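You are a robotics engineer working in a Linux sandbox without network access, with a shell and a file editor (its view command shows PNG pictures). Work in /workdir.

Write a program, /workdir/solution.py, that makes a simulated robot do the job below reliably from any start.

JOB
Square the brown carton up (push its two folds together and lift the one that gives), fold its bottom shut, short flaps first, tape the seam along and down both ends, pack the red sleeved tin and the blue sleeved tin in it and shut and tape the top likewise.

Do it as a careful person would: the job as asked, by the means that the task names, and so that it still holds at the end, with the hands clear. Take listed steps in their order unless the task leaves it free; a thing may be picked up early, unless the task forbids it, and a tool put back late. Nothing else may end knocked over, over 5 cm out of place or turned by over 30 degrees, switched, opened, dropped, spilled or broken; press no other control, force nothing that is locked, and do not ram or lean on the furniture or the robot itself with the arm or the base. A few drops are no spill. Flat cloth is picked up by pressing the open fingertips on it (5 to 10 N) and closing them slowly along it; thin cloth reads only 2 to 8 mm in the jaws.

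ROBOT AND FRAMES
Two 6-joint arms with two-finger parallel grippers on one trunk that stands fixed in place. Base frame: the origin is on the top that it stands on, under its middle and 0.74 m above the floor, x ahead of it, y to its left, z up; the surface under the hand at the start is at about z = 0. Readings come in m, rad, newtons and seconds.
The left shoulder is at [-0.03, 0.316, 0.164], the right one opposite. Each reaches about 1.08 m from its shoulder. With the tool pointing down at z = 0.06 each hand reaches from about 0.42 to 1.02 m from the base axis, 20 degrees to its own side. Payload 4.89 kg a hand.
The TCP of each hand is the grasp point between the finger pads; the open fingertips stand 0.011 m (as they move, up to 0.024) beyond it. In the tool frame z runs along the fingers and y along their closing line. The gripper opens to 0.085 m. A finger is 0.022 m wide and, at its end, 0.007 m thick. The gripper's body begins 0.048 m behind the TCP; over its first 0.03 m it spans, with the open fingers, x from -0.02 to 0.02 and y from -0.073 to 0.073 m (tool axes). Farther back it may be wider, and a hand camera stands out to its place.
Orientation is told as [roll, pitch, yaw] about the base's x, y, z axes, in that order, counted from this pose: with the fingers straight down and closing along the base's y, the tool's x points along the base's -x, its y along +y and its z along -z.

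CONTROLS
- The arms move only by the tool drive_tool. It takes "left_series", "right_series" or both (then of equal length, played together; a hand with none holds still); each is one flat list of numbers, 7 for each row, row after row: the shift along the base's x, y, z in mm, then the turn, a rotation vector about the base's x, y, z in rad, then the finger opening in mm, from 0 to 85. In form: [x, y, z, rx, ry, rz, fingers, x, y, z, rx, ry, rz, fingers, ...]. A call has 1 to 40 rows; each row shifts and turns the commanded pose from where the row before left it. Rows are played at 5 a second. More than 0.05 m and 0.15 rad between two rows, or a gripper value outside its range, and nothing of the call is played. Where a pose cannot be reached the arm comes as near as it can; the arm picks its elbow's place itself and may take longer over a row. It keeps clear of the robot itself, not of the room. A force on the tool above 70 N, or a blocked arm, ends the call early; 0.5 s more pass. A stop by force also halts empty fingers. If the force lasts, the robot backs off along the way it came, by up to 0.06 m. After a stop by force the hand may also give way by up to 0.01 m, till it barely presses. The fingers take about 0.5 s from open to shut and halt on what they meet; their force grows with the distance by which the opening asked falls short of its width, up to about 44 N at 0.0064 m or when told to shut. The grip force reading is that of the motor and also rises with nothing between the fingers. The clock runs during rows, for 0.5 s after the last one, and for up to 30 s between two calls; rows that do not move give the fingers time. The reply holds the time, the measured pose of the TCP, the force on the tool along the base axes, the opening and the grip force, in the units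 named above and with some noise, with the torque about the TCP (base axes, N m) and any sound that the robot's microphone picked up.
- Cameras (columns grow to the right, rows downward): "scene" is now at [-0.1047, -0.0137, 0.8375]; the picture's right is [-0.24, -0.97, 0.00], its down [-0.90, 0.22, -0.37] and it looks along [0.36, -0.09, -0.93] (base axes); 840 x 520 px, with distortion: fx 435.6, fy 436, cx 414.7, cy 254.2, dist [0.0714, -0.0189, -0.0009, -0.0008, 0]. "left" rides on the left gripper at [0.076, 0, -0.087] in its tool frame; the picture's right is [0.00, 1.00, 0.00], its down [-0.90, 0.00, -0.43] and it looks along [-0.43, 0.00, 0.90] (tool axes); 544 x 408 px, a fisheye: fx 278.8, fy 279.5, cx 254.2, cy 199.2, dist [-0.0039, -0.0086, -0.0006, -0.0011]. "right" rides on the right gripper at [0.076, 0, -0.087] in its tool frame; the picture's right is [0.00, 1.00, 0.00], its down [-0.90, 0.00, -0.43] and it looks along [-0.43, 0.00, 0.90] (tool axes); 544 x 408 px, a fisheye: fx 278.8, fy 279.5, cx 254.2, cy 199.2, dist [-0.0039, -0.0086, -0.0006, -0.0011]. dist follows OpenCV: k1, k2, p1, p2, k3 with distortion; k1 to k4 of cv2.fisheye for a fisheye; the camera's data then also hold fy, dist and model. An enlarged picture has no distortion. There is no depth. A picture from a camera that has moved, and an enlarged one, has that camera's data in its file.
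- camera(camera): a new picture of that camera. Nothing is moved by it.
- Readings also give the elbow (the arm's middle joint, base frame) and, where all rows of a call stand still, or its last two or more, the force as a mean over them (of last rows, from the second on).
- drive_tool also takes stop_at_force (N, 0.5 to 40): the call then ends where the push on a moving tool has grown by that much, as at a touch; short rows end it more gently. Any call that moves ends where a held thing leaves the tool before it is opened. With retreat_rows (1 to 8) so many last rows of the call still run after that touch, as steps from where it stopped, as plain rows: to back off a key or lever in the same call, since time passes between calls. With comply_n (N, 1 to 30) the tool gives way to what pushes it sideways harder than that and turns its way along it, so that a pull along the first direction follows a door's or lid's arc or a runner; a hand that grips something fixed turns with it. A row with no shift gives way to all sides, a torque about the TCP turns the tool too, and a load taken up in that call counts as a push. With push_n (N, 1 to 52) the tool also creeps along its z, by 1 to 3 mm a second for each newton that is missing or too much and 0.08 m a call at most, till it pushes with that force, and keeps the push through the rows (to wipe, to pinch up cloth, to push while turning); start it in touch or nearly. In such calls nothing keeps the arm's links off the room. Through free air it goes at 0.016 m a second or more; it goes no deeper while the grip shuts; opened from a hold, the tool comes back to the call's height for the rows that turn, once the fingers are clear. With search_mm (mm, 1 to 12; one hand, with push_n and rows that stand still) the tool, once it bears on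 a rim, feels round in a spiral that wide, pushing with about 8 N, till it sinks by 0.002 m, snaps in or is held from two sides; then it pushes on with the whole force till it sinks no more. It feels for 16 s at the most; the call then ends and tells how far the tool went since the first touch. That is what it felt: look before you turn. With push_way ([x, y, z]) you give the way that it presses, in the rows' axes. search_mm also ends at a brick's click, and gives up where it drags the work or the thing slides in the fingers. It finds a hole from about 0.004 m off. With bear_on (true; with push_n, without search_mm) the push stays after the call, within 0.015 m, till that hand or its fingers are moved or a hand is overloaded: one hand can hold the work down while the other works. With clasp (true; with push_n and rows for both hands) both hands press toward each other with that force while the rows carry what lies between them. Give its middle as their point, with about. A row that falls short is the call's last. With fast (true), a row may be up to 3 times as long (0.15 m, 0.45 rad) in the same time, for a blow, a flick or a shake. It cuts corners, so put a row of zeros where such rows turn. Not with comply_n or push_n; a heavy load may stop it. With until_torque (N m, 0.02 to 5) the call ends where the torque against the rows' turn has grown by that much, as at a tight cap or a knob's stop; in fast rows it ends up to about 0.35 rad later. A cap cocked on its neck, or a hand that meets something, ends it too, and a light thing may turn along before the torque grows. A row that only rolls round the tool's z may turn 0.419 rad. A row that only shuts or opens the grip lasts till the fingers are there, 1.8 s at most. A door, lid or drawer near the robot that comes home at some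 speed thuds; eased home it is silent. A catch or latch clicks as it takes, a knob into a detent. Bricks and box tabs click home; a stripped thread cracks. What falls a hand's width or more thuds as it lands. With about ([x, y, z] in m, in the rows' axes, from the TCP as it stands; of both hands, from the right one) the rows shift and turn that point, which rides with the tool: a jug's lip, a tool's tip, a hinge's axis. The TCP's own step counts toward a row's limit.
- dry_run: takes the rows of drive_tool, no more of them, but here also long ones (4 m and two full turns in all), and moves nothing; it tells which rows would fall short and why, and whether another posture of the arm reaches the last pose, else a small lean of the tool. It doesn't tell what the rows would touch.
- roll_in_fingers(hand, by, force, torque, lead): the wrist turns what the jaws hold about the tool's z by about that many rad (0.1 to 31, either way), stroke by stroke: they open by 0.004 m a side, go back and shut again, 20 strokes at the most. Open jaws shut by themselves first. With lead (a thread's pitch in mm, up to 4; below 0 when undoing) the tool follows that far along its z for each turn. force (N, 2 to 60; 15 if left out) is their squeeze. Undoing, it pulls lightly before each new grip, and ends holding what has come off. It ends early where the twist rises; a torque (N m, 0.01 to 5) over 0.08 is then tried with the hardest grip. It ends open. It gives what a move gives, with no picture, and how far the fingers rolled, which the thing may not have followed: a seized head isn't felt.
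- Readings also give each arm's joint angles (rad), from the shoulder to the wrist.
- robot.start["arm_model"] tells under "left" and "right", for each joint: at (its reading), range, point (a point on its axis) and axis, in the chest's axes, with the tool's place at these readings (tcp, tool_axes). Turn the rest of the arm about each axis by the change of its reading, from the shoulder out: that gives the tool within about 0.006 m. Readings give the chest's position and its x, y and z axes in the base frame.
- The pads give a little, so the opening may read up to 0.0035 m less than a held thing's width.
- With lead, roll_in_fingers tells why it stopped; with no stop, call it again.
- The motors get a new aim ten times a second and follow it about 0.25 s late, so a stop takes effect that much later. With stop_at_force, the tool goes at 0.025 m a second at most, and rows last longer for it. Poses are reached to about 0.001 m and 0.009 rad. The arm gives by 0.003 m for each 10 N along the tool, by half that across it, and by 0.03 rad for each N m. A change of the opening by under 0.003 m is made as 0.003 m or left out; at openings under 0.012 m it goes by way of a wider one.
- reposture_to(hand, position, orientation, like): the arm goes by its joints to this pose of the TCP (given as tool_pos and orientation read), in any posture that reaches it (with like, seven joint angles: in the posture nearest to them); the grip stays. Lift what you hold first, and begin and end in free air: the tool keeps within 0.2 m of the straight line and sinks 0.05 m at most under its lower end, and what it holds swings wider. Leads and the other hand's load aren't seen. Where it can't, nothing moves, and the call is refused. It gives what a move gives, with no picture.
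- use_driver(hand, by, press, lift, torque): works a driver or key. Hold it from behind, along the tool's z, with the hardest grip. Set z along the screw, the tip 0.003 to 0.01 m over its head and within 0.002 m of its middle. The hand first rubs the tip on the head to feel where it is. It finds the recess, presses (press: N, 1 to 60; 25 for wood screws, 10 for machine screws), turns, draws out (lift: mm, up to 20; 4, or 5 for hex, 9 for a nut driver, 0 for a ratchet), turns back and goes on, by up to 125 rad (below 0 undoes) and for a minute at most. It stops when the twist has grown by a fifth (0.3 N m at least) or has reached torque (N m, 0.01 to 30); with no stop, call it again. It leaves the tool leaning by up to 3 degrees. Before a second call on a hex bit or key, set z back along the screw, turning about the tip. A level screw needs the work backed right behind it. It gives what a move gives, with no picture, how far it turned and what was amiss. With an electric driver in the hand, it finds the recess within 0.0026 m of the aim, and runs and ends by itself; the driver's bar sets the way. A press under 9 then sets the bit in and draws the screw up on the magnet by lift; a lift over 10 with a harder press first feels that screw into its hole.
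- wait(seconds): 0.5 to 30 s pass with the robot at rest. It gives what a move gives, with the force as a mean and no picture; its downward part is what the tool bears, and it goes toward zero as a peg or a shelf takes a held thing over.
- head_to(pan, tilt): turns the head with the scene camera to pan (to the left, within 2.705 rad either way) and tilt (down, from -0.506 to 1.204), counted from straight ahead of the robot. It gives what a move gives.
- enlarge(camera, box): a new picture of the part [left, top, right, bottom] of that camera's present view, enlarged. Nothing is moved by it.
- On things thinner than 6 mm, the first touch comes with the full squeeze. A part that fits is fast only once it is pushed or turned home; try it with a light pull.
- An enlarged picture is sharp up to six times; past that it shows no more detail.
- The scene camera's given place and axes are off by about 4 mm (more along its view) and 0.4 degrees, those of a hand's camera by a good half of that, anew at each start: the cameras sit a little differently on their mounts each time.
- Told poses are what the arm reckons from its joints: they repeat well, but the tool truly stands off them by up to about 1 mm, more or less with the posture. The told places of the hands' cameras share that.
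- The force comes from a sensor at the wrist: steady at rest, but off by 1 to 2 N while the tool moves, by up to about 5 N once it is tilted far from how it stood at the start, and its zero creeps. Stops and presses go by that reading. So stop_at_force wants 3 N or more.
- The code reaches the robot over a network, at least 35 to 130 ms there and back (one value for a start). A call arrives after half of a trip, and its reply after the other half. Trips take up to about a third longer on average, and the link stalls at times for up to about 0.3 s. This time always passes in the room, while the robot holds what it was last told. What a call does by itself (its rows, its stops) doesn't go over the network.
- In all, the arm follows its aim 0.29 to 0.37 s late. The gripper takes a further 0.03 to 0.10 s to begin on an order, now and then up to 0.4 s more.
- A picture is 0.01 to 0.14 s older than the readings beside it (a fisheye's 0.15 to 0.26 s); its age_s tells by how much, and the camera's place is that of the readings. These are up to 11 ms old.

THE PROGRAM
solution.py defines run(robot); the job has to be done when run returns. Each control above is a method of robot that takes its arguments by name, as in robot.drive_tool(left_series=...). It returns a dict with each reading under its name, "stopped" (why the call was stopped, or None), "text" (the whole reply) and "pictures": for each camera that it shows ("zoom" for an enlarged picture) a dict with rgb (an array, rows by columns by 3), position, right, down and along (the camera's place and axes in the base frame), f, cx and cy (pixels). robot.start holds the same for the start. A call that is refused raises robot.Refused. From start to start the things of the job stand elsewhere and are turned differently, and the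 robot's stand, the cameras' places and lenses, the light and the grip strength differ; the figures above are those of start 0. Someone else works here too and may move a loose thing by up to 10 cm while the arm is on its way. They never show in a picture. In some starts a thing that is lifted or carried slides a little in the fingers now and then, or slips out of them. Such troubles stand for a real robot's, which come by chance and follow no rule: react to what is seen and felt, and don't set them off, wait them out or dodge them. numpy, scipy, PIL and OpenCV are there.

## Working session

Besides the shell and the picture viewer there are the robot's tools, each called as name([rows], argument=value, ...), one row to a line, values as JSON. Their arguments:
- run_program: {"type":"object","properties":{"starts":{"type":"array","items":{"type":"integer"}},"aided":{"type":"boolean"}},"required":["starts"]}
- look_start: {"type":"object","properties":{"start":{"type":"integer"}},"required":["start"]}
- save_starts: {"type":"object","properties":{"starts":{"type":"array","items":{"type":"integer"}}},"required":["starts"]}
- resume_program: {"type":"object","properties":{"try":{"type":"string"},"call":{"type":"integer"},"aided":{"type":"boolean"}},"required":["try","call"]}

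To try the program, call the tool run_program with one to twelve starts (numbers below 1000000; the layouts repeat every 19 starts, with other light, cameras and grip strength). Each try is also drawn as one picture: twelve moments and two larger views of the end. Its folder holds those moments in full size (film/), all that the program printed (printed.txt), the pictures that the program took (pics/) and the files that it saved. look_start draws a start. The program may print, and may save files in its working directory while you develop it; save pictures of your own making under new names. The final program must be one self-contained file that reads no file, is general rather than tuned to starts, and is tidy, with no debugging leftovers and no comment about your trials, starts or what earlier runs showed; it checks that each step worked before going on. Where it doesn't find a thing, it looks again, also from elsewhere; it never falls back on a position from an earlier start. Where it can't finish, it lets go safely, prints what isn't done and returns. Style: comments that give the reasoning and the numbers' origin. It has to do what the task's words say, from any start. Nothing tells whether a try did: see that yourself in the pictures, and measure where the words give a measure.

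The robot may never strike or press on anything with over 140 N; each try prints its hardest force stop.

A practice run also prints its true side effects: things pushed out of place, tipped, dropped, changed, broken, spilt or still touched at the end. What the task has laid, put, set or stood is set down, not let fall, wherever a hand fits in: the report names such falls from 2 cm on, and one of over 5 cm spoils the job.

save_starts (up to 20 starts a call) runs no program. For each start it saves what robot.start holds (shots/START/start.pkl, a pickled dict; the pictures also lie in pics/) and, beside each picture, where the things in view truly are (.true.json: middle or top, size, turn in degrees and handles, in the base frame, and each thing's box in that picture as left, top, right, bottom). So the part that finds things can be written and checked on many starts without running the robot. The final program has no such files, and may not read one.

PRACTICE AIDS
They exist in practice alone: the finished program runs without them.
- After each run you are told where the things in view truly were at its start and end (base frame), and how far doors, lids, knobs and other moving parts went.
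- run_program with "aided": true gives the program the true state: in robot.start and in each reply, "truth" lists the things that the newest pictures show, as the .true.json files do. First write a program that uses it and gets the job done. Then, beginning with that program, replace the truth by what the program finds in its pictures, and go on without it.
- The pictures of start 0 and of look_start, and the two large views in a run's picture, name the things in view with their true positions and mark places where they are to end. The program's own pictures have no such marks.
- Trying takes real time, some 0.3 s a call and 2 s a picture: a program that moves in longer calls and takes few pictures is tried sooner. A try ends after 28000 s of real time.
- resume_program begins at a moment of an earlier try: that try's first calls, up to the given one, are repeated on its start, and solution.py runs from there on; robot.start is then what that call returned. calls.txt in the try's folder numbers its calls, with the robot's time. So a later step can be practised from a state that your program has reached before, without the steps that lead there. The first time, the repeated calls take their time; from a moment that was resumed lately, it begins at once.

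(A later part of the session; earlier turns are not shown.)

```bash
cd /workdir; ls runs/052_start38 runs/052_start38/pics; dev/l.sh 052_start38 3 5
```

```text
runs/052_start38:
calls.txt
film
film.png
log.txt
pics
printed.txt
replies.pkl
solution.py
state00.pkl
state01.pkl
state02.pkl
state03.pkl
state04.pkl
state05.pkl
truth.jsonl

runs/052_start38/pics:
000_left.json
000_left.png
000_right.json
000_right.png
000_scene.json
000_scene.png
006_scene.json
006_scene.png
007_scene.json
007_scene.png
011_left.json
011_left.png
021_left.json
021_left.png
025_left.json
025_left.png
032_left.json
032_left.png
043_left.json
043_left.png
050_left.json
050_left.png
062_right.json
062_right.png
071_zoom.json
071_zoom.png
076_left.json
076_left.png
077_right.json
077_right.png
096_zoom.json
096_zoom.png
101_left.json
101_left.png
102_right.json
102_right.png
113_zoom.json
113_zoom.png
114_scene.json
114_scene.png
STEP 3 slide the carton there real 94
48 _begin:1923/wait:499 t=105 |l p[290,385,502] F[0.0,-0.7,-2.8] M[0.27,-0.2,0.11] w73.3 |r p[167,-272,87] F[0.8,-0.3,-1.5] M[-0.03,0.18,-0.06] w85.1
49 drag_carton:1566/_begin:1924 t=105 camera right
   begin rooms [45] ([0.188, -0.232, 0.002], -116.0)
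50 drag_carton:1568 t=107 |r p[168,-272,28] F[0.8,-0.4,-1.0] M[0.0,0.18,-0.06] w85.1
51 _press:1908/press:507 t=109 |r p[168,-272,27] F[0.0,-1.7,4.7] M[0.0,0.22,-0.03] w85.1
52 _press:1908/press:507 t=110 |r p[168,-272,27] F[-0.9,-2.6,10.1] M[0.03,0.27,-0.08] w85.6
53 drag_carton:1571 t=114 |r p[287,-180,26] F[-2.1,-4.0,9.2] M[-0.03,0.25,-0.17] w85.6
54 drag_carton:1572 t=116 |r p[288,-180,86] F[1.8,-0.6,-2.1] M[-0.04,0.19,-0.11] w85.1
  carton (281 -139 -84.6) meant (275 -140 -83.0) true (282 -140 -85.0)
STEP 4 square the carton real 110
59 _begin:1923/wait:499 t=130 |l p[269,-13,79] F[0.4,0.4,0.1] M[-0.07,0.04,0.0] w50.4 |r p[307,-416,77] F[-0.7,-0.3,0.7] M[0.01,-0.1,-0.02] w49.9
60 square:1590/_begin:1924 t=130 camera left
61 square:1590/_begin:1924 t=130 camera right
   begin rooms [16, 16] ([0.282, -0.14, 0.002], -85.0)
62 square:1591 t=134 |l p[269,-14,23] F[0.0,0.3,-0.2] M[-0.05,-0.03,0.0] w50.4 |r p[307,-416,30] F[-0.6,-0.1,1.1] M[-0.04,-0.1,-0.02] w49.9
63 square:1592 t=136 |l p[270,-27,24] F[-0.2,3.9,0.6] M[-0.04,0.0,0.0] w50.4 |r p[305,-402,30] F[-0.4,-2.2,2.1] M[0.01,-0.13,-0.02] w50.4
64 square:1593 t=139 |r p[305,-400,51] F[-0.8,0.2,0.2] M[-0.02,-0.12,-0.04] w49.9
65 square:1594 t=144 |r p[298,-327,153] F[-0.3,0.2,0.4] M[-0.04,-0.05,-0.02] w49.9
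66 square:1595 t=145 |l p[271,-28,24] F[-0.4,0.1,-0.4] M[-0.01,-0.08,0.01] w50.4 |r p[298,-327,153] F[-0.2,-0.1,0.3] M[0.0,-0.03,-0.01] w49.9
67 square:1598 t=148 |l p[270,-18,24] F[0.5,0.5,-0.4] M[-0.09,0.03,-0.01] w50.4 |r p[292,-255,171] F[-1.0,-0.3,0.6] M[0.02,-0.13,-0.05] w49.9
68 square:1599 t=149 |r p[291,-255,168] F[-0.8,0.0,0.8] M[-0.05,-0.13,-0.04] w49.9
69 square:1600 t=151 |l p[267,9,64] F[0.9,0.6,-0.6] M[-0.14,0.09,-0.05] w50.4
71 square:1605 t=159 |r p[281,-149,128] F[-0.5,-0.7,0.8] M[0.06,-0.06,-0.02] w49.9
72 square:1606/wait:499 t=165 |l p[290,385,503] F[-0.8,-1.5,-2.7] M[0.35,-0.26,0.11] w50.4 |r p[282,-149,128] F[-0.5,-0.5,0.5] M[0.04,-0.06,-0.01] w49.9
73 square:1607 t=171 |r p[296,-300,210] F[-1.0,-0.1,0.0] M[0.01,-0.13,-0.04] w49.9
  flaps  [('brown carton', [[0.282, -0.142, 0.002], -85.0, 0]), ('red sleeved tin', [[-0.04, 0.218, 0.021], 135.0, 0]), ('brown carton inside', [[0.237, -0.146, 0.079], -85.0]), ('blue sleeved tin', [[0.056, 0.
  box [ 0.282 -0.142  0.079] thought [ 0.281  -0.1394  0.079 ] turned -0.4
STEP 5 stand it bottom up real 138
78 _begin:1923/wait:499 t=187 |l p[261,18,106] F[-0.1,1.6,-1.7] M[-0.28,-0.14,-0.06] w60.5 |r p[303,-306,111] F[-2.3,-0.7,1.1] M[-0.07,-0.25,-0.24] w0.0
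79 roll:1616/_begin:1924 t=187 camera left
80 roll:1616/_begin:1924 t=187 camera right
   begin rooms [21, 21] ([0.282, -0.142, 0.002], -85.0)
81 stand_bottom_up:1623/roll:1618 t=188 |l p[263,-1,86] F[-0.9,1.3,-1.3] M[-0.21,-0.19,0.03] w60.5 |r p[299,-286,92] F[-2.4,-0.6,1.2] M[-0.07,-0.27,-0.23] w0.0
82 stand_bottom_up:1623/roll:1618 t=190 |l p[264,-20,86] F[-0.7,2.1,-1.1] M[-0.28,-0.15,-0.07] w60.5 |r p[298,-265,92] F[-2.5,-0.9,1.3] M[-0.07,-0.3,-0.25] w0.0
83 stand_bottom_up:1623/roll:1618 t=194 |l p[289,42,144] F[2.0,-0.6,1.6] M[0.13,0.04,-0.21] w60.5 |r p[310,-203,150] F[-1.5,-0.8,1.6] M[-0.09,-0.22,-0.19] w0.0
84 stand_bottom_up:1623/roll:1618 t=196 |l p[290,42,132] F[1.6,0.3,1.6] M[0.06,0.01,-0.13] w60.5 |r p[310,-203,138] F[-2.1,-0.3,0.9] M[-0.1,-0.24,-0.18] w0.0
85 stand_bottom_up:1623/roll:1618 t=197 |l p[288,63,132] F[1.9,-0.7,2.1] M[0.2,-0.01,-0.21] w60.5 |r p[311,-223,138] F[-2.5,0.0,1.1] M[-0.14,-0.29,-0.19] w0.0
86 stand_bottom_up:1623/roll:1618 t=199 |l p[287,82,152] F[1.9,0.0,1.2] M[0.07,0.06,-0.17] w60.5 |r p[313,-243,158] F[-2.2,-0.3,0.7] M[-0.08,-0.23,-0.2] w0.0
  flaps  [('brown carton', [[0.282, -0.142, 0.002], -85.0, 0]), ('red sleeved tin', [[-0.04, 0.218, 0.021], 135.0, 0]), ('brown carton inside', [[0.237, -0.146, 0.079], -85.0]), ('blue sleeved tin', [[0.056, 0.
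  box [ 0.3587 -0.1353  0.002 ] thought [ 0.2935 -0.08    0.125 ] turned 0.0
```

```bash
cd /workdir; dev/l.sh 051 4 4 | head -30; for r in 042 043 044 045; do ls -d runs/$r*; done; dev/l.sh 052_start48 4 4
```

```text
runs/042_start16
runs/043_start16
runs/044_start16
runs/045_start16
STEP 4 square the carton real 84
47 _begin:1923/wait:499 t=97 |l p[294,204,81] F[0.0,-0.1,0.4] M[0.06,0.04,-0.03] w50.5 |r p[337,-198,77] F[0.9,-0.5,0.3] M[0.06,0.13,0.03] w50.2
48 square:1590/_begin:1924 t=97 camera left
49 square:1590/_begin:1924 t=97 camera right
   begin rooms [19, 19] ([0.309, 0.078, 0.002], -84.0)
50 square:1591 t=100 |l p[294,204,23] F[-0.1,-0.4,0.4] M[0.09,-0.01,0.0] w50.5 |r p[337,-199,29] F[0.6,-0.1,0.8] M[-0.02,0.09,0.01] w50.2
51 square:1592 t=102 |l p[296,191,23] F[-2.2,11.3,1.4] M[0.26,-0.02,-0.05] w50.5 |r p[336,-186,29] F[2.7,-11.6,-0.1] M[-0.12,0.12,-0.12] w50.2
52 square:1593 t=105 |r p[336,-184,51] F[2.6,-13.7,0.3] M[-0.2,0.13,-0.07] w50.2
53 square:1594 t=109 |r p[328,-110,154] F[0.7,-4.4,3.3] M[0.07,0.11,-0.09] w50.5
54 square:1595 t=112 |l p[304,110,22] F[-0.8,4.5,0.1] M[0.11,-0.01,0.05] w50.5 |r p[336,-190,154] F[1.2,-2.9,2.2] M[-0.04,0.1,-0.05] w50.5
55 square:1598 t=115 |l p[303,119,24] F[-0.4,0.9,-0.4] M[0.21,0.02,0.06] w50.5 |r p[328,-116,172] F[1.4,-2.0,2.0] M[0.13,0.12,-0.02] w50.2
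56 square:1599 t=116 |r p[329,-117,171] F[0.3,-2.0,9.8] M[0.19,0.24,0.01] w50.8
57 square:1600 t=118 |l p[300,146,65] F[-0.3,-0.7,-0.4] M[0.12,-0.03,0.05] w50.5
59 square:1605 t=126 |r p[317,-11,129] F[1.0,-2.7,3.9] M[0.12,0.16,0.02] w50.5
60 square:1606/wait:499 t=131 |l p[290,385,502] F[0.1,2.0,-0.8] M[-0.18,-0.04,-0.14] w50.5 |r p[317,-11,129] F[0.8,-1.8,4.0] M[0.11,0.13,0.01] w50.5
61 square:1607 t=137 |r p[332,-162,210] F[0.6,-0.1,-0.6] M[0.04,0.09,-0.01] w50.2
  flaps  [('brown carton', [[0.316, 0.001, 0.002], -84.0, 0]), ('red sleeved tin', [[0.114, 0.187, 0.021], 2.0, 0]), ('brown carton inside', [[0.272, -0.004, 0.079], -84.0]), ('blue sleeved tin', [[0.397, 0.302
  box [0.316 0.001 0.079] thought [ 0.3155 -0.0016  0.079 ] turned -0.1
```

```bash
cd /workdir; W=230 dev/l.sh 052_start48 9 11 | sed 's/_drive:[0-9]*//g; s/ M\[[^]]*\]//g' | cut -c1-170
```

```text
STEP 9 long flaps real 192
116 _begin:1923/wait:499 t=258 |l p[335,150,254] F[-0.8,-1.4,0.9] w30.0 |r p[312,-26,291] F[0.5,0.3,0.2] w85.1
117 fold_long_flaps:1671/_begin:1924 t=258 camera left
118 fold_long_flaps:1671/_begin:1924 t=258 camera right
   begin rooms [30, 30] ([0.239, 0.053, 0.127], -136.0)
119 fold_long_flaps:1672 t=261 |l p[298,112,225] F[-0.7,-1.2,0.5] w30.0
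120 fold_long_flaps:1673/grip:496 t=263 |l p[298,112,225] F[-0.9,-1.0,0.7] w11.9
121 fold_long_flaps:1674/grip:496 t=264 |l p[298,112,225] F[-0.7,-1.3,0.9] w3.6
122 fold_long_flaps:1675 t=266 |r p[312,-26,228] F[0.3,0.3,0.0] w85.1
123 fold_long_flaps:1676 t=268 |r p[312,-26,184] F[0.0,0.1,3.7] w85.1
124 fold_long_flaps:1677 t=272 |l p[326,85,210] F[-2.0,0.5,1.5] w3.6
125 fold_long_flaps:1678 t=274 |r p[311,-26,292] F[0.2,0.4,-0.9] w85.1
127 _begin:1923/wait:499 t=278 |l p[326,85,210] F[-1.5,-0.5,2.5] w3.6 |r p[397,-111,269] F[1.0,0.1,1.1] w0.0
128 fold_long_flaps:1680/_begin:1924 t=278 camera right
   begin rooms [45] ([0.241, 0.051, 0.127], -135.0)
129 fold_long_flaps:1682 t=280 |r p[376,-89,239] F[1.3,-0.3,0.6] w0.0
130 fold_long_flaps:1683 t=286 |r p[309,-22,204] F[2.8,-1.9,5.4] w0.0
131 _press:1908/press:507 t=287 |r p[309,-22,204] F[2.4,-2.0,10.7] w0.0
132 fold_long_flaps:1686 t=289 |l p[310,101,222] F[-1.3,-0.8,0.5] w3.6
133 fold_long_flaps:1687/grip:496 t=291 |l p[310,101,224] F[-1.0,-1.6,0.5] w20.1
134 fold_long_flaps:1688 t=293 |l p[354,132,250] F[-1.1,-1.2,0.5] w20.1
136 _begin:1923/wait:499 t=298 |l p[186,99,271] F[0.2,0.3,0.0] w0.0 |r p[309,-22,204] F[-0.1,-1.2,10.0] w0.0
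137 fold_long_flaps:1680/_begin:1924 t=298 camera left
   begin rooms [18] ([0.239, 0.054, 0.126], -137.0)
138 fold_long_flaps:1682 t=300 |l p[208,78,241] F[0.2,0.8,-0.6] w0.0
139 fold_long_flaps:1683 t=305 |l p[271,16,202] F[-2.2,0.9,3.7] w0.0
140 _press:1908/press:507 t=307 |l p[270,16,200] F[-0.8,1.3,3.1] w0.0
141 _press:1908/press:507 t=308 |l p[271,16,199] F[-1.3,1.8,7.1] w0.0
142 _press:1908/press:507 t=310 |l p[271,16,199] F[-1.4,1.8,7.6] w0.0
143 _press:1908/press:507 t=311 |l p[271,16,199] F[-1.2,2.3,9.6] w0.0
144 fold_long_flaps:1689 t=314 |r p[343,-57,298] F[0.8,0.2,-0.2] w0.0 |l p[241,46,300] F[0.4,0.3,-0.8] w0.0
STEP 10 tape the bottom real 251
147 hand_picture:984/wait:499 t=327 |l p[391,-289,99] F[-0.5,-0.4,1.0] w50.8 |r p[290,-385,503] F[-2.4,0.9,-1.0] w0.0
148 loose_thing:1040/hand_picture:988 t=327 camera left
149 _pick:1929/pick:1510 t=328 |l p[383,-305,74] F[-0.1,-1.0,0.3] w50.8
150 _pick:1929/pick:1511 t=331 |l p[370,-328,32] F[-0.4,-1.0,0.5] w50.8
151 pick:1512/grip:496 t=333 |l p[370,-328,32] F[-0.4,-1.3,1.9] w22.1
152 _pick:1929/pick:1516 t=334 |l p[369,-328,82] F[-0.3,-1.2,-3.7] w22.1
153 _pick:1929/wait:499 t=335 |l p[369,-328,82] F[-0.6,-1.2,-3.9] w22.1 |r p[290,-385,503] F[-2.5,1.0,-0.8] w0.0
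154 tape:1708/_pick:1929 t=335 camera left
157 tape:1736/hold_down:1732 t=351 |r p[329,32,198] F[-0.4,0.6,10.2] w66.3
158 _press:1908/press:507 t=353 |r p[329,32,198] F[-2.7,0.0,14.2] w66.7
159 _press:1908/press:507 t=354 |r p[329,32,198] F[-3.1,-0.4,16.7] w67.3
160 tape:1739/stroke:1724 t=357 |l p[201,-89,320] F[-3.8,-3.9,-5.2] w22.1
      roller [-114.1    0.4  126.9] F [-6.2 -0.2  0.1]
161 tape:1739/stroke:1724 t=360 |l p[201,-89,342] F[-3.4,-2.8,-6.4] w22.1
      roller [-113.7    1.5  148.9] F [-5.1  0.3 -1.1]
162 tape:1739/stroke:1724 t=362 |l p[201,-89,367] F[-2.7,-2.2,-4.6] w22.1
163 _press:1908/press:507 t=363 |l p[202,-88,368] F[-3.4,-3.4,-4.6] w22.1
      roller [-112.     0.7  174.3] F [-5.5 -0.1  0.7]
164 _tape:1912/tape:1741 t=367 |l p[212,-78,388] F[0.3,0.9,-5.2] w22.1
165 tape:1742/stroke:1724 t=368 |l p[211,-78,382] F[0.1,0.2,-0.3] w22.1
166 _press:1908/press:507 t=370 |l p[211,-78,382] F[-0.3,0.3,3.2] w22.1
167 _press:1908/press:507 t=371 |l p[210,-78,381] F[-0.1,0.4,5.3] w22.1
      roller [-93.3   1.  188.3] F [-0.5  0.2 10.6]
168 tape:1742/stroke:1724 t=374 |l p[241,-47,382] F[-0.1,-0.6,4.6] w22.1
      roller [-67.5   0.5 188.4] F [-1.2 -0.5  9.9]
169 _tape:1912/tape:1744 t=376 |r p[328,32,242] F[-0.6,1.2,0.3] w65.7 STOP stopped in row 3 (right hand): the held thing left the tool; the commanded pose is now the
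170 _tape:1912/tape:1744 t=377 |r p[328,32,270] F[-0.7,1.1,0.8] w65.7
172 tape:1746/stroke:1724 t=387 |l p[269,-19,382] F[-0.2,0.0,-0.4] w22.1
173 _press:1908/press:507 t=389 |l p[269,-19,381] F[-0.3,0.3,2.7] w22.1
174 _press:1908/press:507 t=390 |l p[270,-18,381] F[0.1,0.8,5.4] w22.1
      roller [-47.5   0.7 188.5] F [-0.1  0.4 10.7]
175 tape:1746/stroke:1724 t=394 |l p[310,22,376] F[-0.6,-0.1,4.2] w22.1
      roller [-18.4  -0.3 188.8] F [-1.2  0.2  9.5]
176 tape:1746/stroke:1724 t=398 |l p[358,69,367] F[-0.9,-0.6,3.3] w22.1
      roller [ 23.1  -0.1 188.7] F [-1.8  0.1  8.6]
177 tape:1746/stroke:1724 t=402 |l p[404,114,354] F[-0.3,-0.7,3.1] w22.1
      roller [ 63.   -0.5 188.9] F [-1.4 -0.4  8.4]
179 tape:1748/hold_down:1732 t=408 |r p[235,-60,198] F[2.2,-0.3,6.5] w66.0
180 _press:1908/press:507 t=410 |r p[235,-59,198] F[0.3,-1.4,11.4] w66.7
181 _press:1908/press:507 t=411 |r p[235,-59,198] F[-0.3,-1.6,14.6] w67.3
182 _tape:1912/tape:1750 t=418 |l p[462,172,317] F[0.3,-0.3,-4.9] w22.1
183 tape:1752/stroke:1724 t=419 |l p[457,167,321] F[1.1,1.1,-5.5] w22.1
184 _press:1908/press:507 t=421 |l p[453,165,322] F[4.2,3.1,-4.8] w22.4
      roller [112.1   0.  171.5] F [ 4.5 -0.9  0.5]
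185 tape:1752/stroke:1724 t=423 |l p[453,164,304] F[3.8,3.2,-4.4] w22.4
186 _press:1908/press:507 t=425 |l p[452,164,304] F[4.3,3.9,-4.0] w22.4
      roller [111.8  -0.2 153.8] F [ 5.1 -0.4  1.3]
187 tape:1752/stroke:1724 t=427 |l p[452,164,284] F[4.6,3.2,-4.6] w22.4
      roller [111.7  -0.  133.6] F [ 4.8 -1.1  0.7]
188 _tape:1912/tape:1755 t=428 |l p[446,156,292] F[5.1,4.9,-3.9] w22.4
189 _tape:1912/tape:1755 t=429 |l p[442,153,296] F[6.5,5.5,-2.1] w22.4
190 _tape:1912/tape:1755 t=430 |l p[438,149,299] F[5.4,5.0,-3.5] w22.8
191 _tape:1912/tape:1755 t=431 |l p[434,144,303] F[6.1,4.5,-3.8] w22.8
192 _tape:1912/tape:1755 t=432 |l p[429,140,306] F[5.9,4.1,-3.5] w22.8
193 _tape:1912/tape:1755 t=434 |l p[425,136,309] F[6.0,4.5,-2.5] w23.1
194 _tape:1912/tape:1758 t=436 |l p[455,164,305] F[0.0,-0.2,-5.2] w22.4
195 _tape:1912/tape:1759 t=437 |r p[235,-60,260] F[0.1,-0.8,-1.1] w65.3 STOP stopped in row 4 (right hand): the held thing left the tool; the commanded pose is now the
196 _tape:1912/tape:1759 t=438 |r p[235,-60,270] F[-0.1,-0.7,-1.4] w65.3
199 tape:1761/put:1526 t=448 |l p[368,-330,54] F[0.0,-0.3,-0.2] w22.1
200 tape:1761/put:1527 t=450 |l p[368,-330,33] F[-1.0,-0.8,-0.6] w22.1
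201 put:1528/grip:496 t=451 |l p[368,-331,32] F[-0.4,-1.0,0.9] w49.5
202 tape:1761/put:1531 t=453 |l p[390,-293,99] F[-0.8,-1.5,0.1] w49.5
  flaps  [('brown carton', [[0.238, 0.054, 0.127], -136.0, 90]), ('red sleeved tin', [[0.114, 0.187, 0.021], 2.0, 0]), ('brown carton inside', [[0.292, -0.001, 0.171], -1
  box [ 0.2915 -0.0014  0.127 ] thought [ 0.2904 -0.0044  0.125 ] turned -1.0
206 _peek:1904/wait:499 t=465 |l p[436,137,220] F[-1.0,-0.7,1.1] w85.1 |r p[290,-385,502] F[-2.4,0.6,-1.0] w65.3
207 _tape:1912/_peek:1904 t=465 camera left
STEP 11 turn the box over real 410
210 _begin:1923/wait:499 t=477 |l p[191,95,157] F[0.3,1.2,-0.7] w0.0 |r p[391,-96,154] F[0.3,0.4,1.8] w60.1
211 roll:1616/_begin:1924 t=477 camera left
212 roll:1616/_begin:1924 t=477 camera right
   begin rooms [22, 22] ([0.162, -0.035, 0.127], -121.0)
213 turn_over:1631/roll:1618 t=478 |l p[204,81,137] F[0.5,1.4,-0.8] w0.0 |r p[376,-82,134] F[0.8,0.1,1.8] w60.1
214 turn_over:1631/roll:1618 t=480 |l p[218,66,137] F[0.6,1.7,-0.7] w0.0 |r p[362,-68,134] F[0.2,0.3,1.2] w60.1
215 turn_over:1631/roll:1618 t=484 |l p[218,66,128] F[0.5,1.2,-0.5] w0.0 |r p[352,-77,122] F[0.5,-1.8,0.2] w60.1
216 turn_over:1631/roll:1618 t=485 |l p[218,66,116] F[0.6,1.3,-0.9] w0.0 |r p[352,-77,109] F[0.5,-2.3,0.3] w60.1
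217 turn_over:1631/roll:1618 t=487 |l p[204,80,116] F[0.9,1.0,-1.1] w0.0 |r p[366,-91,109] F[0.3,-1.6,-0.2] w60.1
218 turn_over:1631/roll:1618 t=488 |l p[190,95,136] F[0.6,1.0,-1.3] w0.0 |r p[380,-106,129] F[0.0,-1.8,-0.5] w60.1
  flaps bb=52 rb=87 [('brown carton', [[0.162, -0.036, 0.127], -121.0, 90]), ('red sleeved tin', [[0.114, 0.187, 0.021], 2.0, 0]), ('brown carton inside', [[0.227, -0.076
  box [ 0.228  -0.0757  0.127 ] thought [ 0.2915 -0.0014  0.104 ] turned 15.0
```

```bash
cd /workdir; for r in 048 049 050 051; do echo == $r $(ls -d runs/$r*); grep -n "^LEG" runs/$r*/solution.py; grep -E "roller| H:" runs/$r*/log.txt | sed 's/_drive:[0-9]*//g; s/ M\[[^]]*\]//g' | cut -c1-130 | awk '{$1=$1};1' | head -42; done
```

```text
== 048 runs/048_start16
1043:LEG = 0.058       # how far the tape goes down each end wall, as the leaflet draws it
roller [-115.3 0.3 115.4] F [-4.7 0.6 -0.5]
143 tape:1641/stroke:1626 t=367 |l p[197,-89,347] F[-5.0,0.3,-5.2] w22.0 H:rip
roller [-115.1 0.2 144. ] F [-4.1 0.4 -1.3]
144 tape:1641/stroke:1626 t=369 |l p[197,-90,376] F[-4.9,-0.1,-5.6] w22.0 H:rip
roller [-114.9 -0.3 172.4] F [-4.3 0.1 -1.7]
146 tape:1644/stroke:1626 t=374 |l p[207,-79,394] F[-1.5,1.5,4.4] w22.0 H:rip
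roller [-95.2 -1.4 191.1] F [-1. -1.1 10.6]
149 tape:1644/stroke:1626 t=380 |l p[238,-48,395] F[-2.6,2.2,6.0] w22.0 H:rip
roller [-70.1 -0.1 191.1] F [-1.1 0.1 9.9]
153 tape:1648/stroke:1626 t=393 |l p[268,-19,393] F[-1.8,2.5,2.4] w22.0 H:rip,rip
roller [-49.7 -0.4 191. ] F [ 0.1 -0.2 9.7]
155 tape:1648/stroke:1626 t=398 |l p[309,24,386] F[-2.9,2.2,6.3] w22.0 H:rip
roller [-21.3 -0.5 190.8] F [-1.3 0.3 10.2]
156 tape:1648/stroke:1626 t=402 |l p[357,71,376] F[-3.9,2.7,4.9] w22.0 H:rip,rip,rip
roller [ 18.4 0.4 190.7] F [-1.6 1.3 8.8]
157 tape:1648/stroke:1626 t=406 |l p[403,117,362] F[-4.7,1.7,4.0] w22.0 H:rip,rip
roller [ 57.8 -0.4 189.9] F [-2.9 1.2 7.9]
162 tape:1652 t=422 |l p[461,175,323] F[-3.0,2.5,-3.1] w22.0 H:rip,rip
163 tape:1654/stroke:1626 t=424 |l p[454,170,329] F[1.8,6.2,-4.5] w22.4 H:rip
roller [110. 0.5 171.5] F [5.2 0.6 0.2]
165 tape:1654/stroke:1626 t=428 |l p[453,168,306] F[1.0,6.4,-3.0] w22.8 H:rip
roller [106.6 0.6 148.3] F [ 5.7 -0. 0.5]
168 tape:1654/stroke:1626 t=433 |l p[450,165,284] F[1.4,6.9,-3.3] w23.2 H:rip
roller [105.1 0.2 125.6] F [5.5 1. 0.4]
170 tape:1657 t=436 |l p[442,157,290] F[1.6,6.3,-5.0] w23.2 H:snap
== 049 runs/049_start16
1043:LEG = 0.058       # how far the tape goes down each end wall, as the leaflet draws it
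roller [-117.7 1. 114.7] F [-1.6 0.7 -0.5]
roller [-117.6 1. 132.6] F [-1.6 0.4 -0.5]
roller [-117.7 1.1 132.8] F [-2.1 0. 0.2]
roller [-117.4 1.2 153.1] F [-2.3 0.4 -0.9]
roller [-117.2 1.3 153. ] F [-3.3 1.2 -0.1]
roller [-116.7 1.4 172.3] F [-3.3 0.4 -0.9]
153 tape_bad:1855/stroke:1837 t=384 |l p[205,-81,393] F[-2.5,3.0,2.4] w22.0 H:rip
roller [-97.1 0.6 190.2] F [-0.3 0.6 10.4]
156 tape_bad:1855/stroke:1837 t=390 |l p[236,-50,394] F[-2.6,1.5,5.9] w22.0 H:rip
roller [-72.9 0.4 190.2] F [-1.6 0.7 11.6]
163 tape_bad:1859/stroke:1837 t=407 |l p[265,-19,392] F[-3.1,2.0,2.5] w22.0 H:rip
roller [-53.3 1.1 190.4] F [-0.8 0.6 11.6]
167 tape_bad:1859/stroke:1837 t=414 |l p[300,15,386] F[-3.2,1.4,6.7] w22.0 H:rip
roller [-34.7 -0.1 190.2] F [-2. 0.4 10.4]
roller [-32.9 -0.3 193.9] F [-0.6 0.3 -1.3]
roller [ 20.2 0.6 196. ] F [-0.1 1.1 -0.7]
170 tape_bad:1859/stroke:1837 t=423 |l p[359,74,376] F[-1.3,2.7,2.9] w22.0 H:snap,rip
roller [ 21.6 0.9 190.6] F [-0.1 0.5 9. ]
172 tape_bad:1859/stroke:1837 t=428 |l p[402,117,362] F[-3.2,2.1,3.0] w22.0 H:rip,rip
roller [ 56.4 0.8 190.3] F [-0.5 1.2 7.9]
179 _tape:1878/tape_bad:1863 t=446 |l p[460,175,325] F[-2.8,3.3,-4.1] w22.0 H:rip,rip
roller [113.1 1.3 169.9] F [ 1.6 2.1 -0.6]
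roller [112.5 1.5 171.6] F [ 2.7 1.6 -0.4]
185 stroke:1838/_press:1812 t=455 |l p[456,172,327] F[1.0,5.7,-3.5] w22.0 H:rip
roller [112. 1.4 171.5] F [3.7 0.5 0. ]
roller [110.6 1.6 172.7] F [ 5. 1.8 -0.2]
189 tape_bad:1865/stroke:1837 t=462 |l p[455,170,308] F[0.8,6.2,-3.7] w22.4 H:rip
roller [110.9 1.4 151.9] F [4.2 1. 0. ]
193 _tape:1878/tape_bad:1868 t=466 |l p[434,150,328] F[2.0,8.0,-1.1] w22.4 H:snap
194 _tape:1878/tape_bad:1871 t=468 |l p[460,174,299] F[-3.1,2.1,-4.4] w22.0 H:rip,snap
== 050 runs/050_start16
1043:LEG = 0.058       # how far the tape goes down each end wall, as the leaflet draws it
== 051 runs/051_start16
1043:LEG = 0.058       # how far the tape goes down each end wall, as the leaflet draws it
286 tape:1640/stroke:1625 t=748 |l p[196,-89,237] F[-5.1,-0.8,-4.9] w22.0 H:rip
roller [-113.3 1.4 43.6] F [-5.5 0.1 -1.1]
287 tape:1640/stroke:1625 t=750 |l p[196,-89,266] F[-5.7,-0.3,-5.6] w22.0 H:rip,snap,rip
roller [-112.9 1.2 72.5] F [-5.6 0.8 -1.8]
288 tape:1640/stroke:1625 t=752 |l p[196,-88,294] F[-4.9,-0.6,-4.9] w22.0 H:rip
roller [-112.6 1.4 101. ] F [-5.2 0.1 -1.1]
289 _tape:1813/tape:1642 t=756 |l p[207,-78,316] F[-1.9,3.0,-4.4] w22.0 H:rip
roller [-93. -0.3 120.1] F [-1.3 -0.2 9.9]
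292 tape:1643/stroke:1625 t=762 |l p[238,-50,314] F[-2.8,1.6,6.2] w22.0 H:rip,rip
roller [-67.2 -1. 120. ] F [-2.1 0.3 10. ]
296 tape:1647/stroke:1625 t=775 |l p[269,-22,313] F[-1.7,2.5,0.8] w22.0 H:rip
roller [-46.9 -0.7 120.2] F [ 0. 0.5 11.8]
299 tape:1647/stroke:1625 t=782 |l p[312,16,307] F[-3.3,1.6,6.6] w22.0 H:rip
roller [-17.8 -0.7 119.9] F [-2.5 0.6 10.4]
300 tape:1647/stroke:1625 t=786 |l p[361,62,296] F[-3.3,1.6,4.3] w22.0 H:rip,rip,rip
roller [ 21.8 -0.2 119.1] F [-2.5 0.6 8.1]
301 tape:1647/stroke:1625 t=790 |l p[409,104,283] F[-4.4,2.2,4.9] w22.0 H:rip,rip
roller [ 62.1 0.1 118.3] F [-2.9 1.8 8.7]
306 _tape:1813/tape:1651 t=806 |l p[469,158,247] F[-2.3,3.0,-4.1] w22.0 H:rip,rip
307 tape:1653/stroke:1625 t=808 |l p[464,154,251] F[-0.1,5.4,-5.2] w22.0 H:rip
roller [114.6 -0.6 99.9] F [ 4.4 0.3 -0.5]
309 tape:1653/stroke:1625 t=812 |l p[461,152,229] F[1.4,6.3,-3.1] w22.4 H:rip
roller [114. -0.7 77. ] F [5.3 0.6 0. ]
311 tape:1653/stroke:1625 t=815 |l p[460,151,206] F[1.8,6.9,-3.3] w22.8 H:rip,snap,rip
roller [112.9 -0.5 54.5] F [4.8 1.2 0.5]
313 _tape:1813/tape:1656 t=818 |l p[448,141,217] F[2.9,6.5,-4.9] w22.8 H:snap
```

```bash
cd /workdir; python - <<'E'
import cv2,glob
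fs=sorted(glob.glob('runs/052_start48/pics/*'))
print([f.split('/')[-1] for f in fs if f.endswith('png')][-14:])
E
grep -c "H:" runs/052_start48/log.txt; grep "H:" runs/052_start48/log.txt | cut -c1-200
```

```text
['134_left.png', '135_right.png', '146_left.png', '147_right.png', '158_right.png', '168_left.png', '181_left.png', '187_left.png', '243_zoom.png', '246_left.png', '250_left.png', '251_right.png', '261_zoom.png', '262_scene.png']
0
```

```bash
cd /workdir; python - <<'E'
import sys; sys.path.insert(0,'dev')
from see import *
P='runs/052_start48/pics/'
sheet([cv2.imread(P+f)[...,::-1] for f in ('187_left.png','243_zoom.png','246_left.png','250_left.png')],2,700)
E
grep -c "H:" runs/052_start*/log.txt; tail -5 runs/052_start48/printed.txt
```

```text
runs/052_start38/log.txt:0
runs/052_start42/log.txt:0
runs/052_start48/log.txt:0
runs/052_start51/log.txt:0
TROUBLE in 11 turn the box over : box far off [('turn_over', 1631), ('roll', 1620), ('_look', 1917), ('look_at_box', 1612), ('_box', 1864)]
steps 0@0 1@6 2@6 3@20 4@44 5@63 6@77 7@88 8@102 9@112 10@144 11@207 real 436
```

View /workdir/v/a.png

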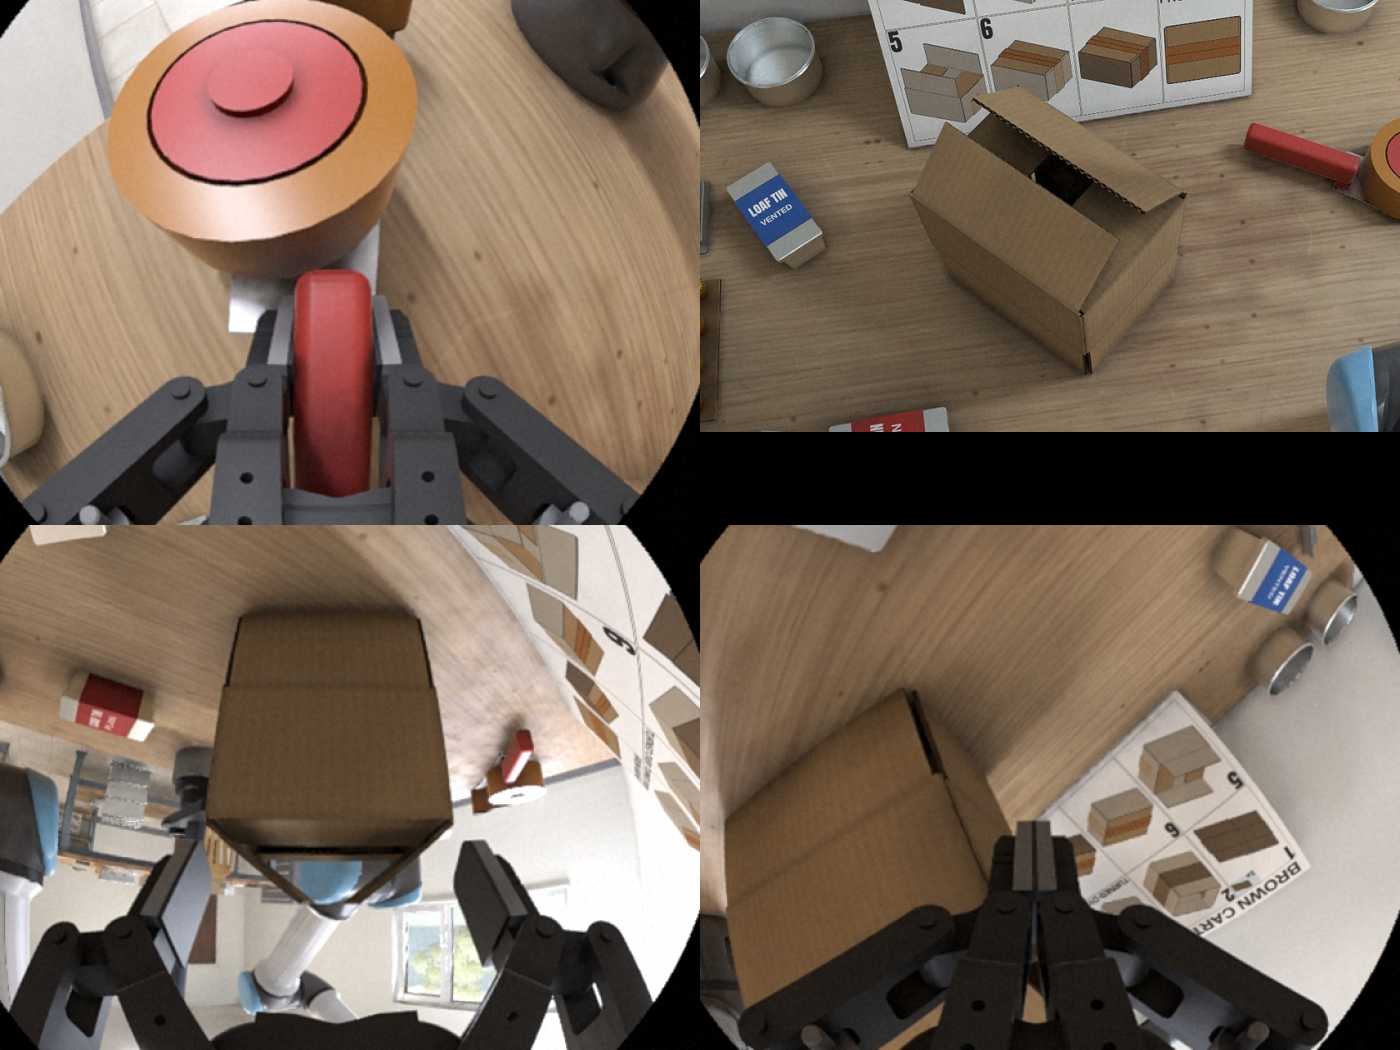

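```bash
cd /workdir; cat > /tmp/g1.py <<'E'
import sys; sys.path.insert(0,'dev')
from see import *
r='runs/052_start48'
class U(pickle.Unpickler):
    def find_class(s,m,n): return type(n,(),{}) if not m.startswith(('numpy','builtins')) else super().find_class(m,n)
k,n,st=U(open(r+'/state10.pkl','rb')).load(); grip=st[0]['taping_grip']; print(grip)
ims=[]
for l,D,f in shots(r):
    if f.endswith(('181_left.png','187_left.png')):
        p=picture_of(l,D); c=FakeCell(l,D); rgb=D['rgb'].copy()
        G=c.left.tool@np.linalg.inv(grip) if '187' in f else np.array(l['places']['gun'])
        print(f,mm(G),G[:3,3],[t for t in l['truth'] if 'gun' in t['name']])
        overlay(p,rgb,S.OUTLINES['gun'],G); ims.append(rgb)
sheet(ims,2,700)
E
python /tmp/g1.py; W=230 dev/l.sh 052_start48 10 10 | grep -E "^(151|152|153|167|168|174|175|176|177) " | sed 's/_drive:[0-9]*//g'; grep -E "^(14[6-9]|15[0-7]) " runs/048_start16/log.txt | cut -c1-150
```

```text
[[ 0.839  0.     0.545 -0.05 ]
 [ 0.    -1.     0.    -0.018]
 [ 0.545  0.    -0.839  0.032]
 [ 0.     0.     0.     1.   ]]
runs/052_start48/pics/181_left.png (360 -380 -120.0) [ 0.36 -0.38  0.  ] [{'name': 'red tape gun', 'centre': [0.361, -0.376, 0.029], 'size': [0.307, 0.125, 0.058], 'yaw': -120.0, 'tilt': 0, 'foot_top_z': [0.0, 0.058], 'handles': [[0.393, -0.286, 0.029]]}]
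runs/052_start48/pics/187_left.png (360 -380 -120.0) [ 0.36 -0.38  0.05] [{'name': 'red tape gun', 'centre': [0.361, -0.378, 0.073], 'size': [0.307, 0.125, 0.058], 'yaw': -120.0, 'tilt': 9, 'foot_top_z': [0.021, 0.125], 'handles': [[0.392, -0.289, 0.087]]}]
151 pick:1512/grip:496 t=333 |l p[370,-328,32] F[-0.4,-1.3,1.9] M[0.3,-0.05,0.01] w22.1
152 _pick:1929/pick:1516 t=334 |l p[369,-328,82] F[-0.3,-1.2,-3.7] M[0.52,-0.08,-0.07] w22.1
153 _pick:1929/wait:499 t=335 |l p[369,-328,82] F[-0.6,-1.2,-3.9] M[0.5,-0.13,-0.04] w22.1 |r p[290,-385,503] F[-2.5,1.0,-0.8] M[-0.23,-0.35,0.16] w0.0
167 _press:1908/press:507 t=371 |l p[210,-78,381] F[-0.1,0.4,5.3] M[-0.05,-0.18,-0.06] w22.1
168 tape:1742/stroke:1724 t=374 |l p[241,-47,382] F[-0.1,-0.6,4.6] M[-0.28,-0.09,-0.04] w22.1
174 _press:1908/press:507 t=390 |l p[270,-18,381] F[0.1,0.8,5.4] M[-0.18,0.02,-0.04] w22.1
175 tape:1746/stroke:1724 t=394 |l p[310,22,376] F[-0.6,-0.1,4.2] M[-0.37,0.16,0.03] w22.1
176 tape:1746/stroke:1724 t=398 |l p[358,69,367] F[-0.9,-0.6,3.3] M[-0.55,0.31,0.0] w22.1
177 tape:1746/stroke:1724 t=402 |l p[404,114,354] F[-0.3,-0.7,3.1] M[-0.65,0.43,0.01] w22.1
146 tape:1644/stroke:1626 t=374 |l p[207,-79,394] F[-1.5,1.5,4.4] M[0.0,-0.28,0.01] w22.0 H:rip
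147 _press:1800/press:472 t=376 |l p[207,-79,394] F[-1.4,1.5,4.1] M[-0.02,-0.28,0.01] w22.0
148 _press:1800/press:472 t=377 |l p[207,-79,394] F[-1.7,1.4,6.7] M[0.0,-0.24,0.0] w22.0
149 tape:1644/stroke:1626 t=380 |l p[238,-48,395] F[-2.6,2.2,6.0] M[-0.17,-0.08,-0.01] w22.0 H:rip
150 tape:1646 t=382 |r p[325,33,241] F[-1.0,0.1,-0.5] M[-0.01,-0.01,0.02] w65.2 STOP stopped in row 3 (right hand): the held thing left the tool; the 
151 tape:1646 t=383 |r p[326,33,270] F[-1.3,0.1,-0.2] M[0.03,-0.1,0.05] w65.2
152 tape:1647/fold_back:525 t=390 |r p[290,-385,502] F[-0.9,-0.3,0.7] M[0.15,-0.09,0.04] w65.2
153 tape:1648/stroke:1626 t=393 |l p[268,-19,393] F[-1.8,2.5,2.4] M[-0.16,-0.14,0.03] w22.0 H:rip,rip
154 _press:1800/press:472 t=394 |l p[267,-18,393] F[-1.6,2.8,5.8] M[-0.2,-0.12,0.02] w22.0
155 tape:1648/stroke:1626 t=398 |l p[309,24,386] F[-2.9,2.2,6.3] M[-0.46,0.23,0.09] w22.0 H:rip
156 tape:1648/stroke:1626 t=402 |l p[357,71,376] F[-3.9,2.7,4.9] M[-0.61,0.23,0.25] w22.0 H:rip,rip,rip
157 tape:1648/stroke:1626 t=406 |l p[403,117,362] F[-4.7,1.7,4.0] M[-0.65,0.42,0.34] w22.0 H:rip,rip
```

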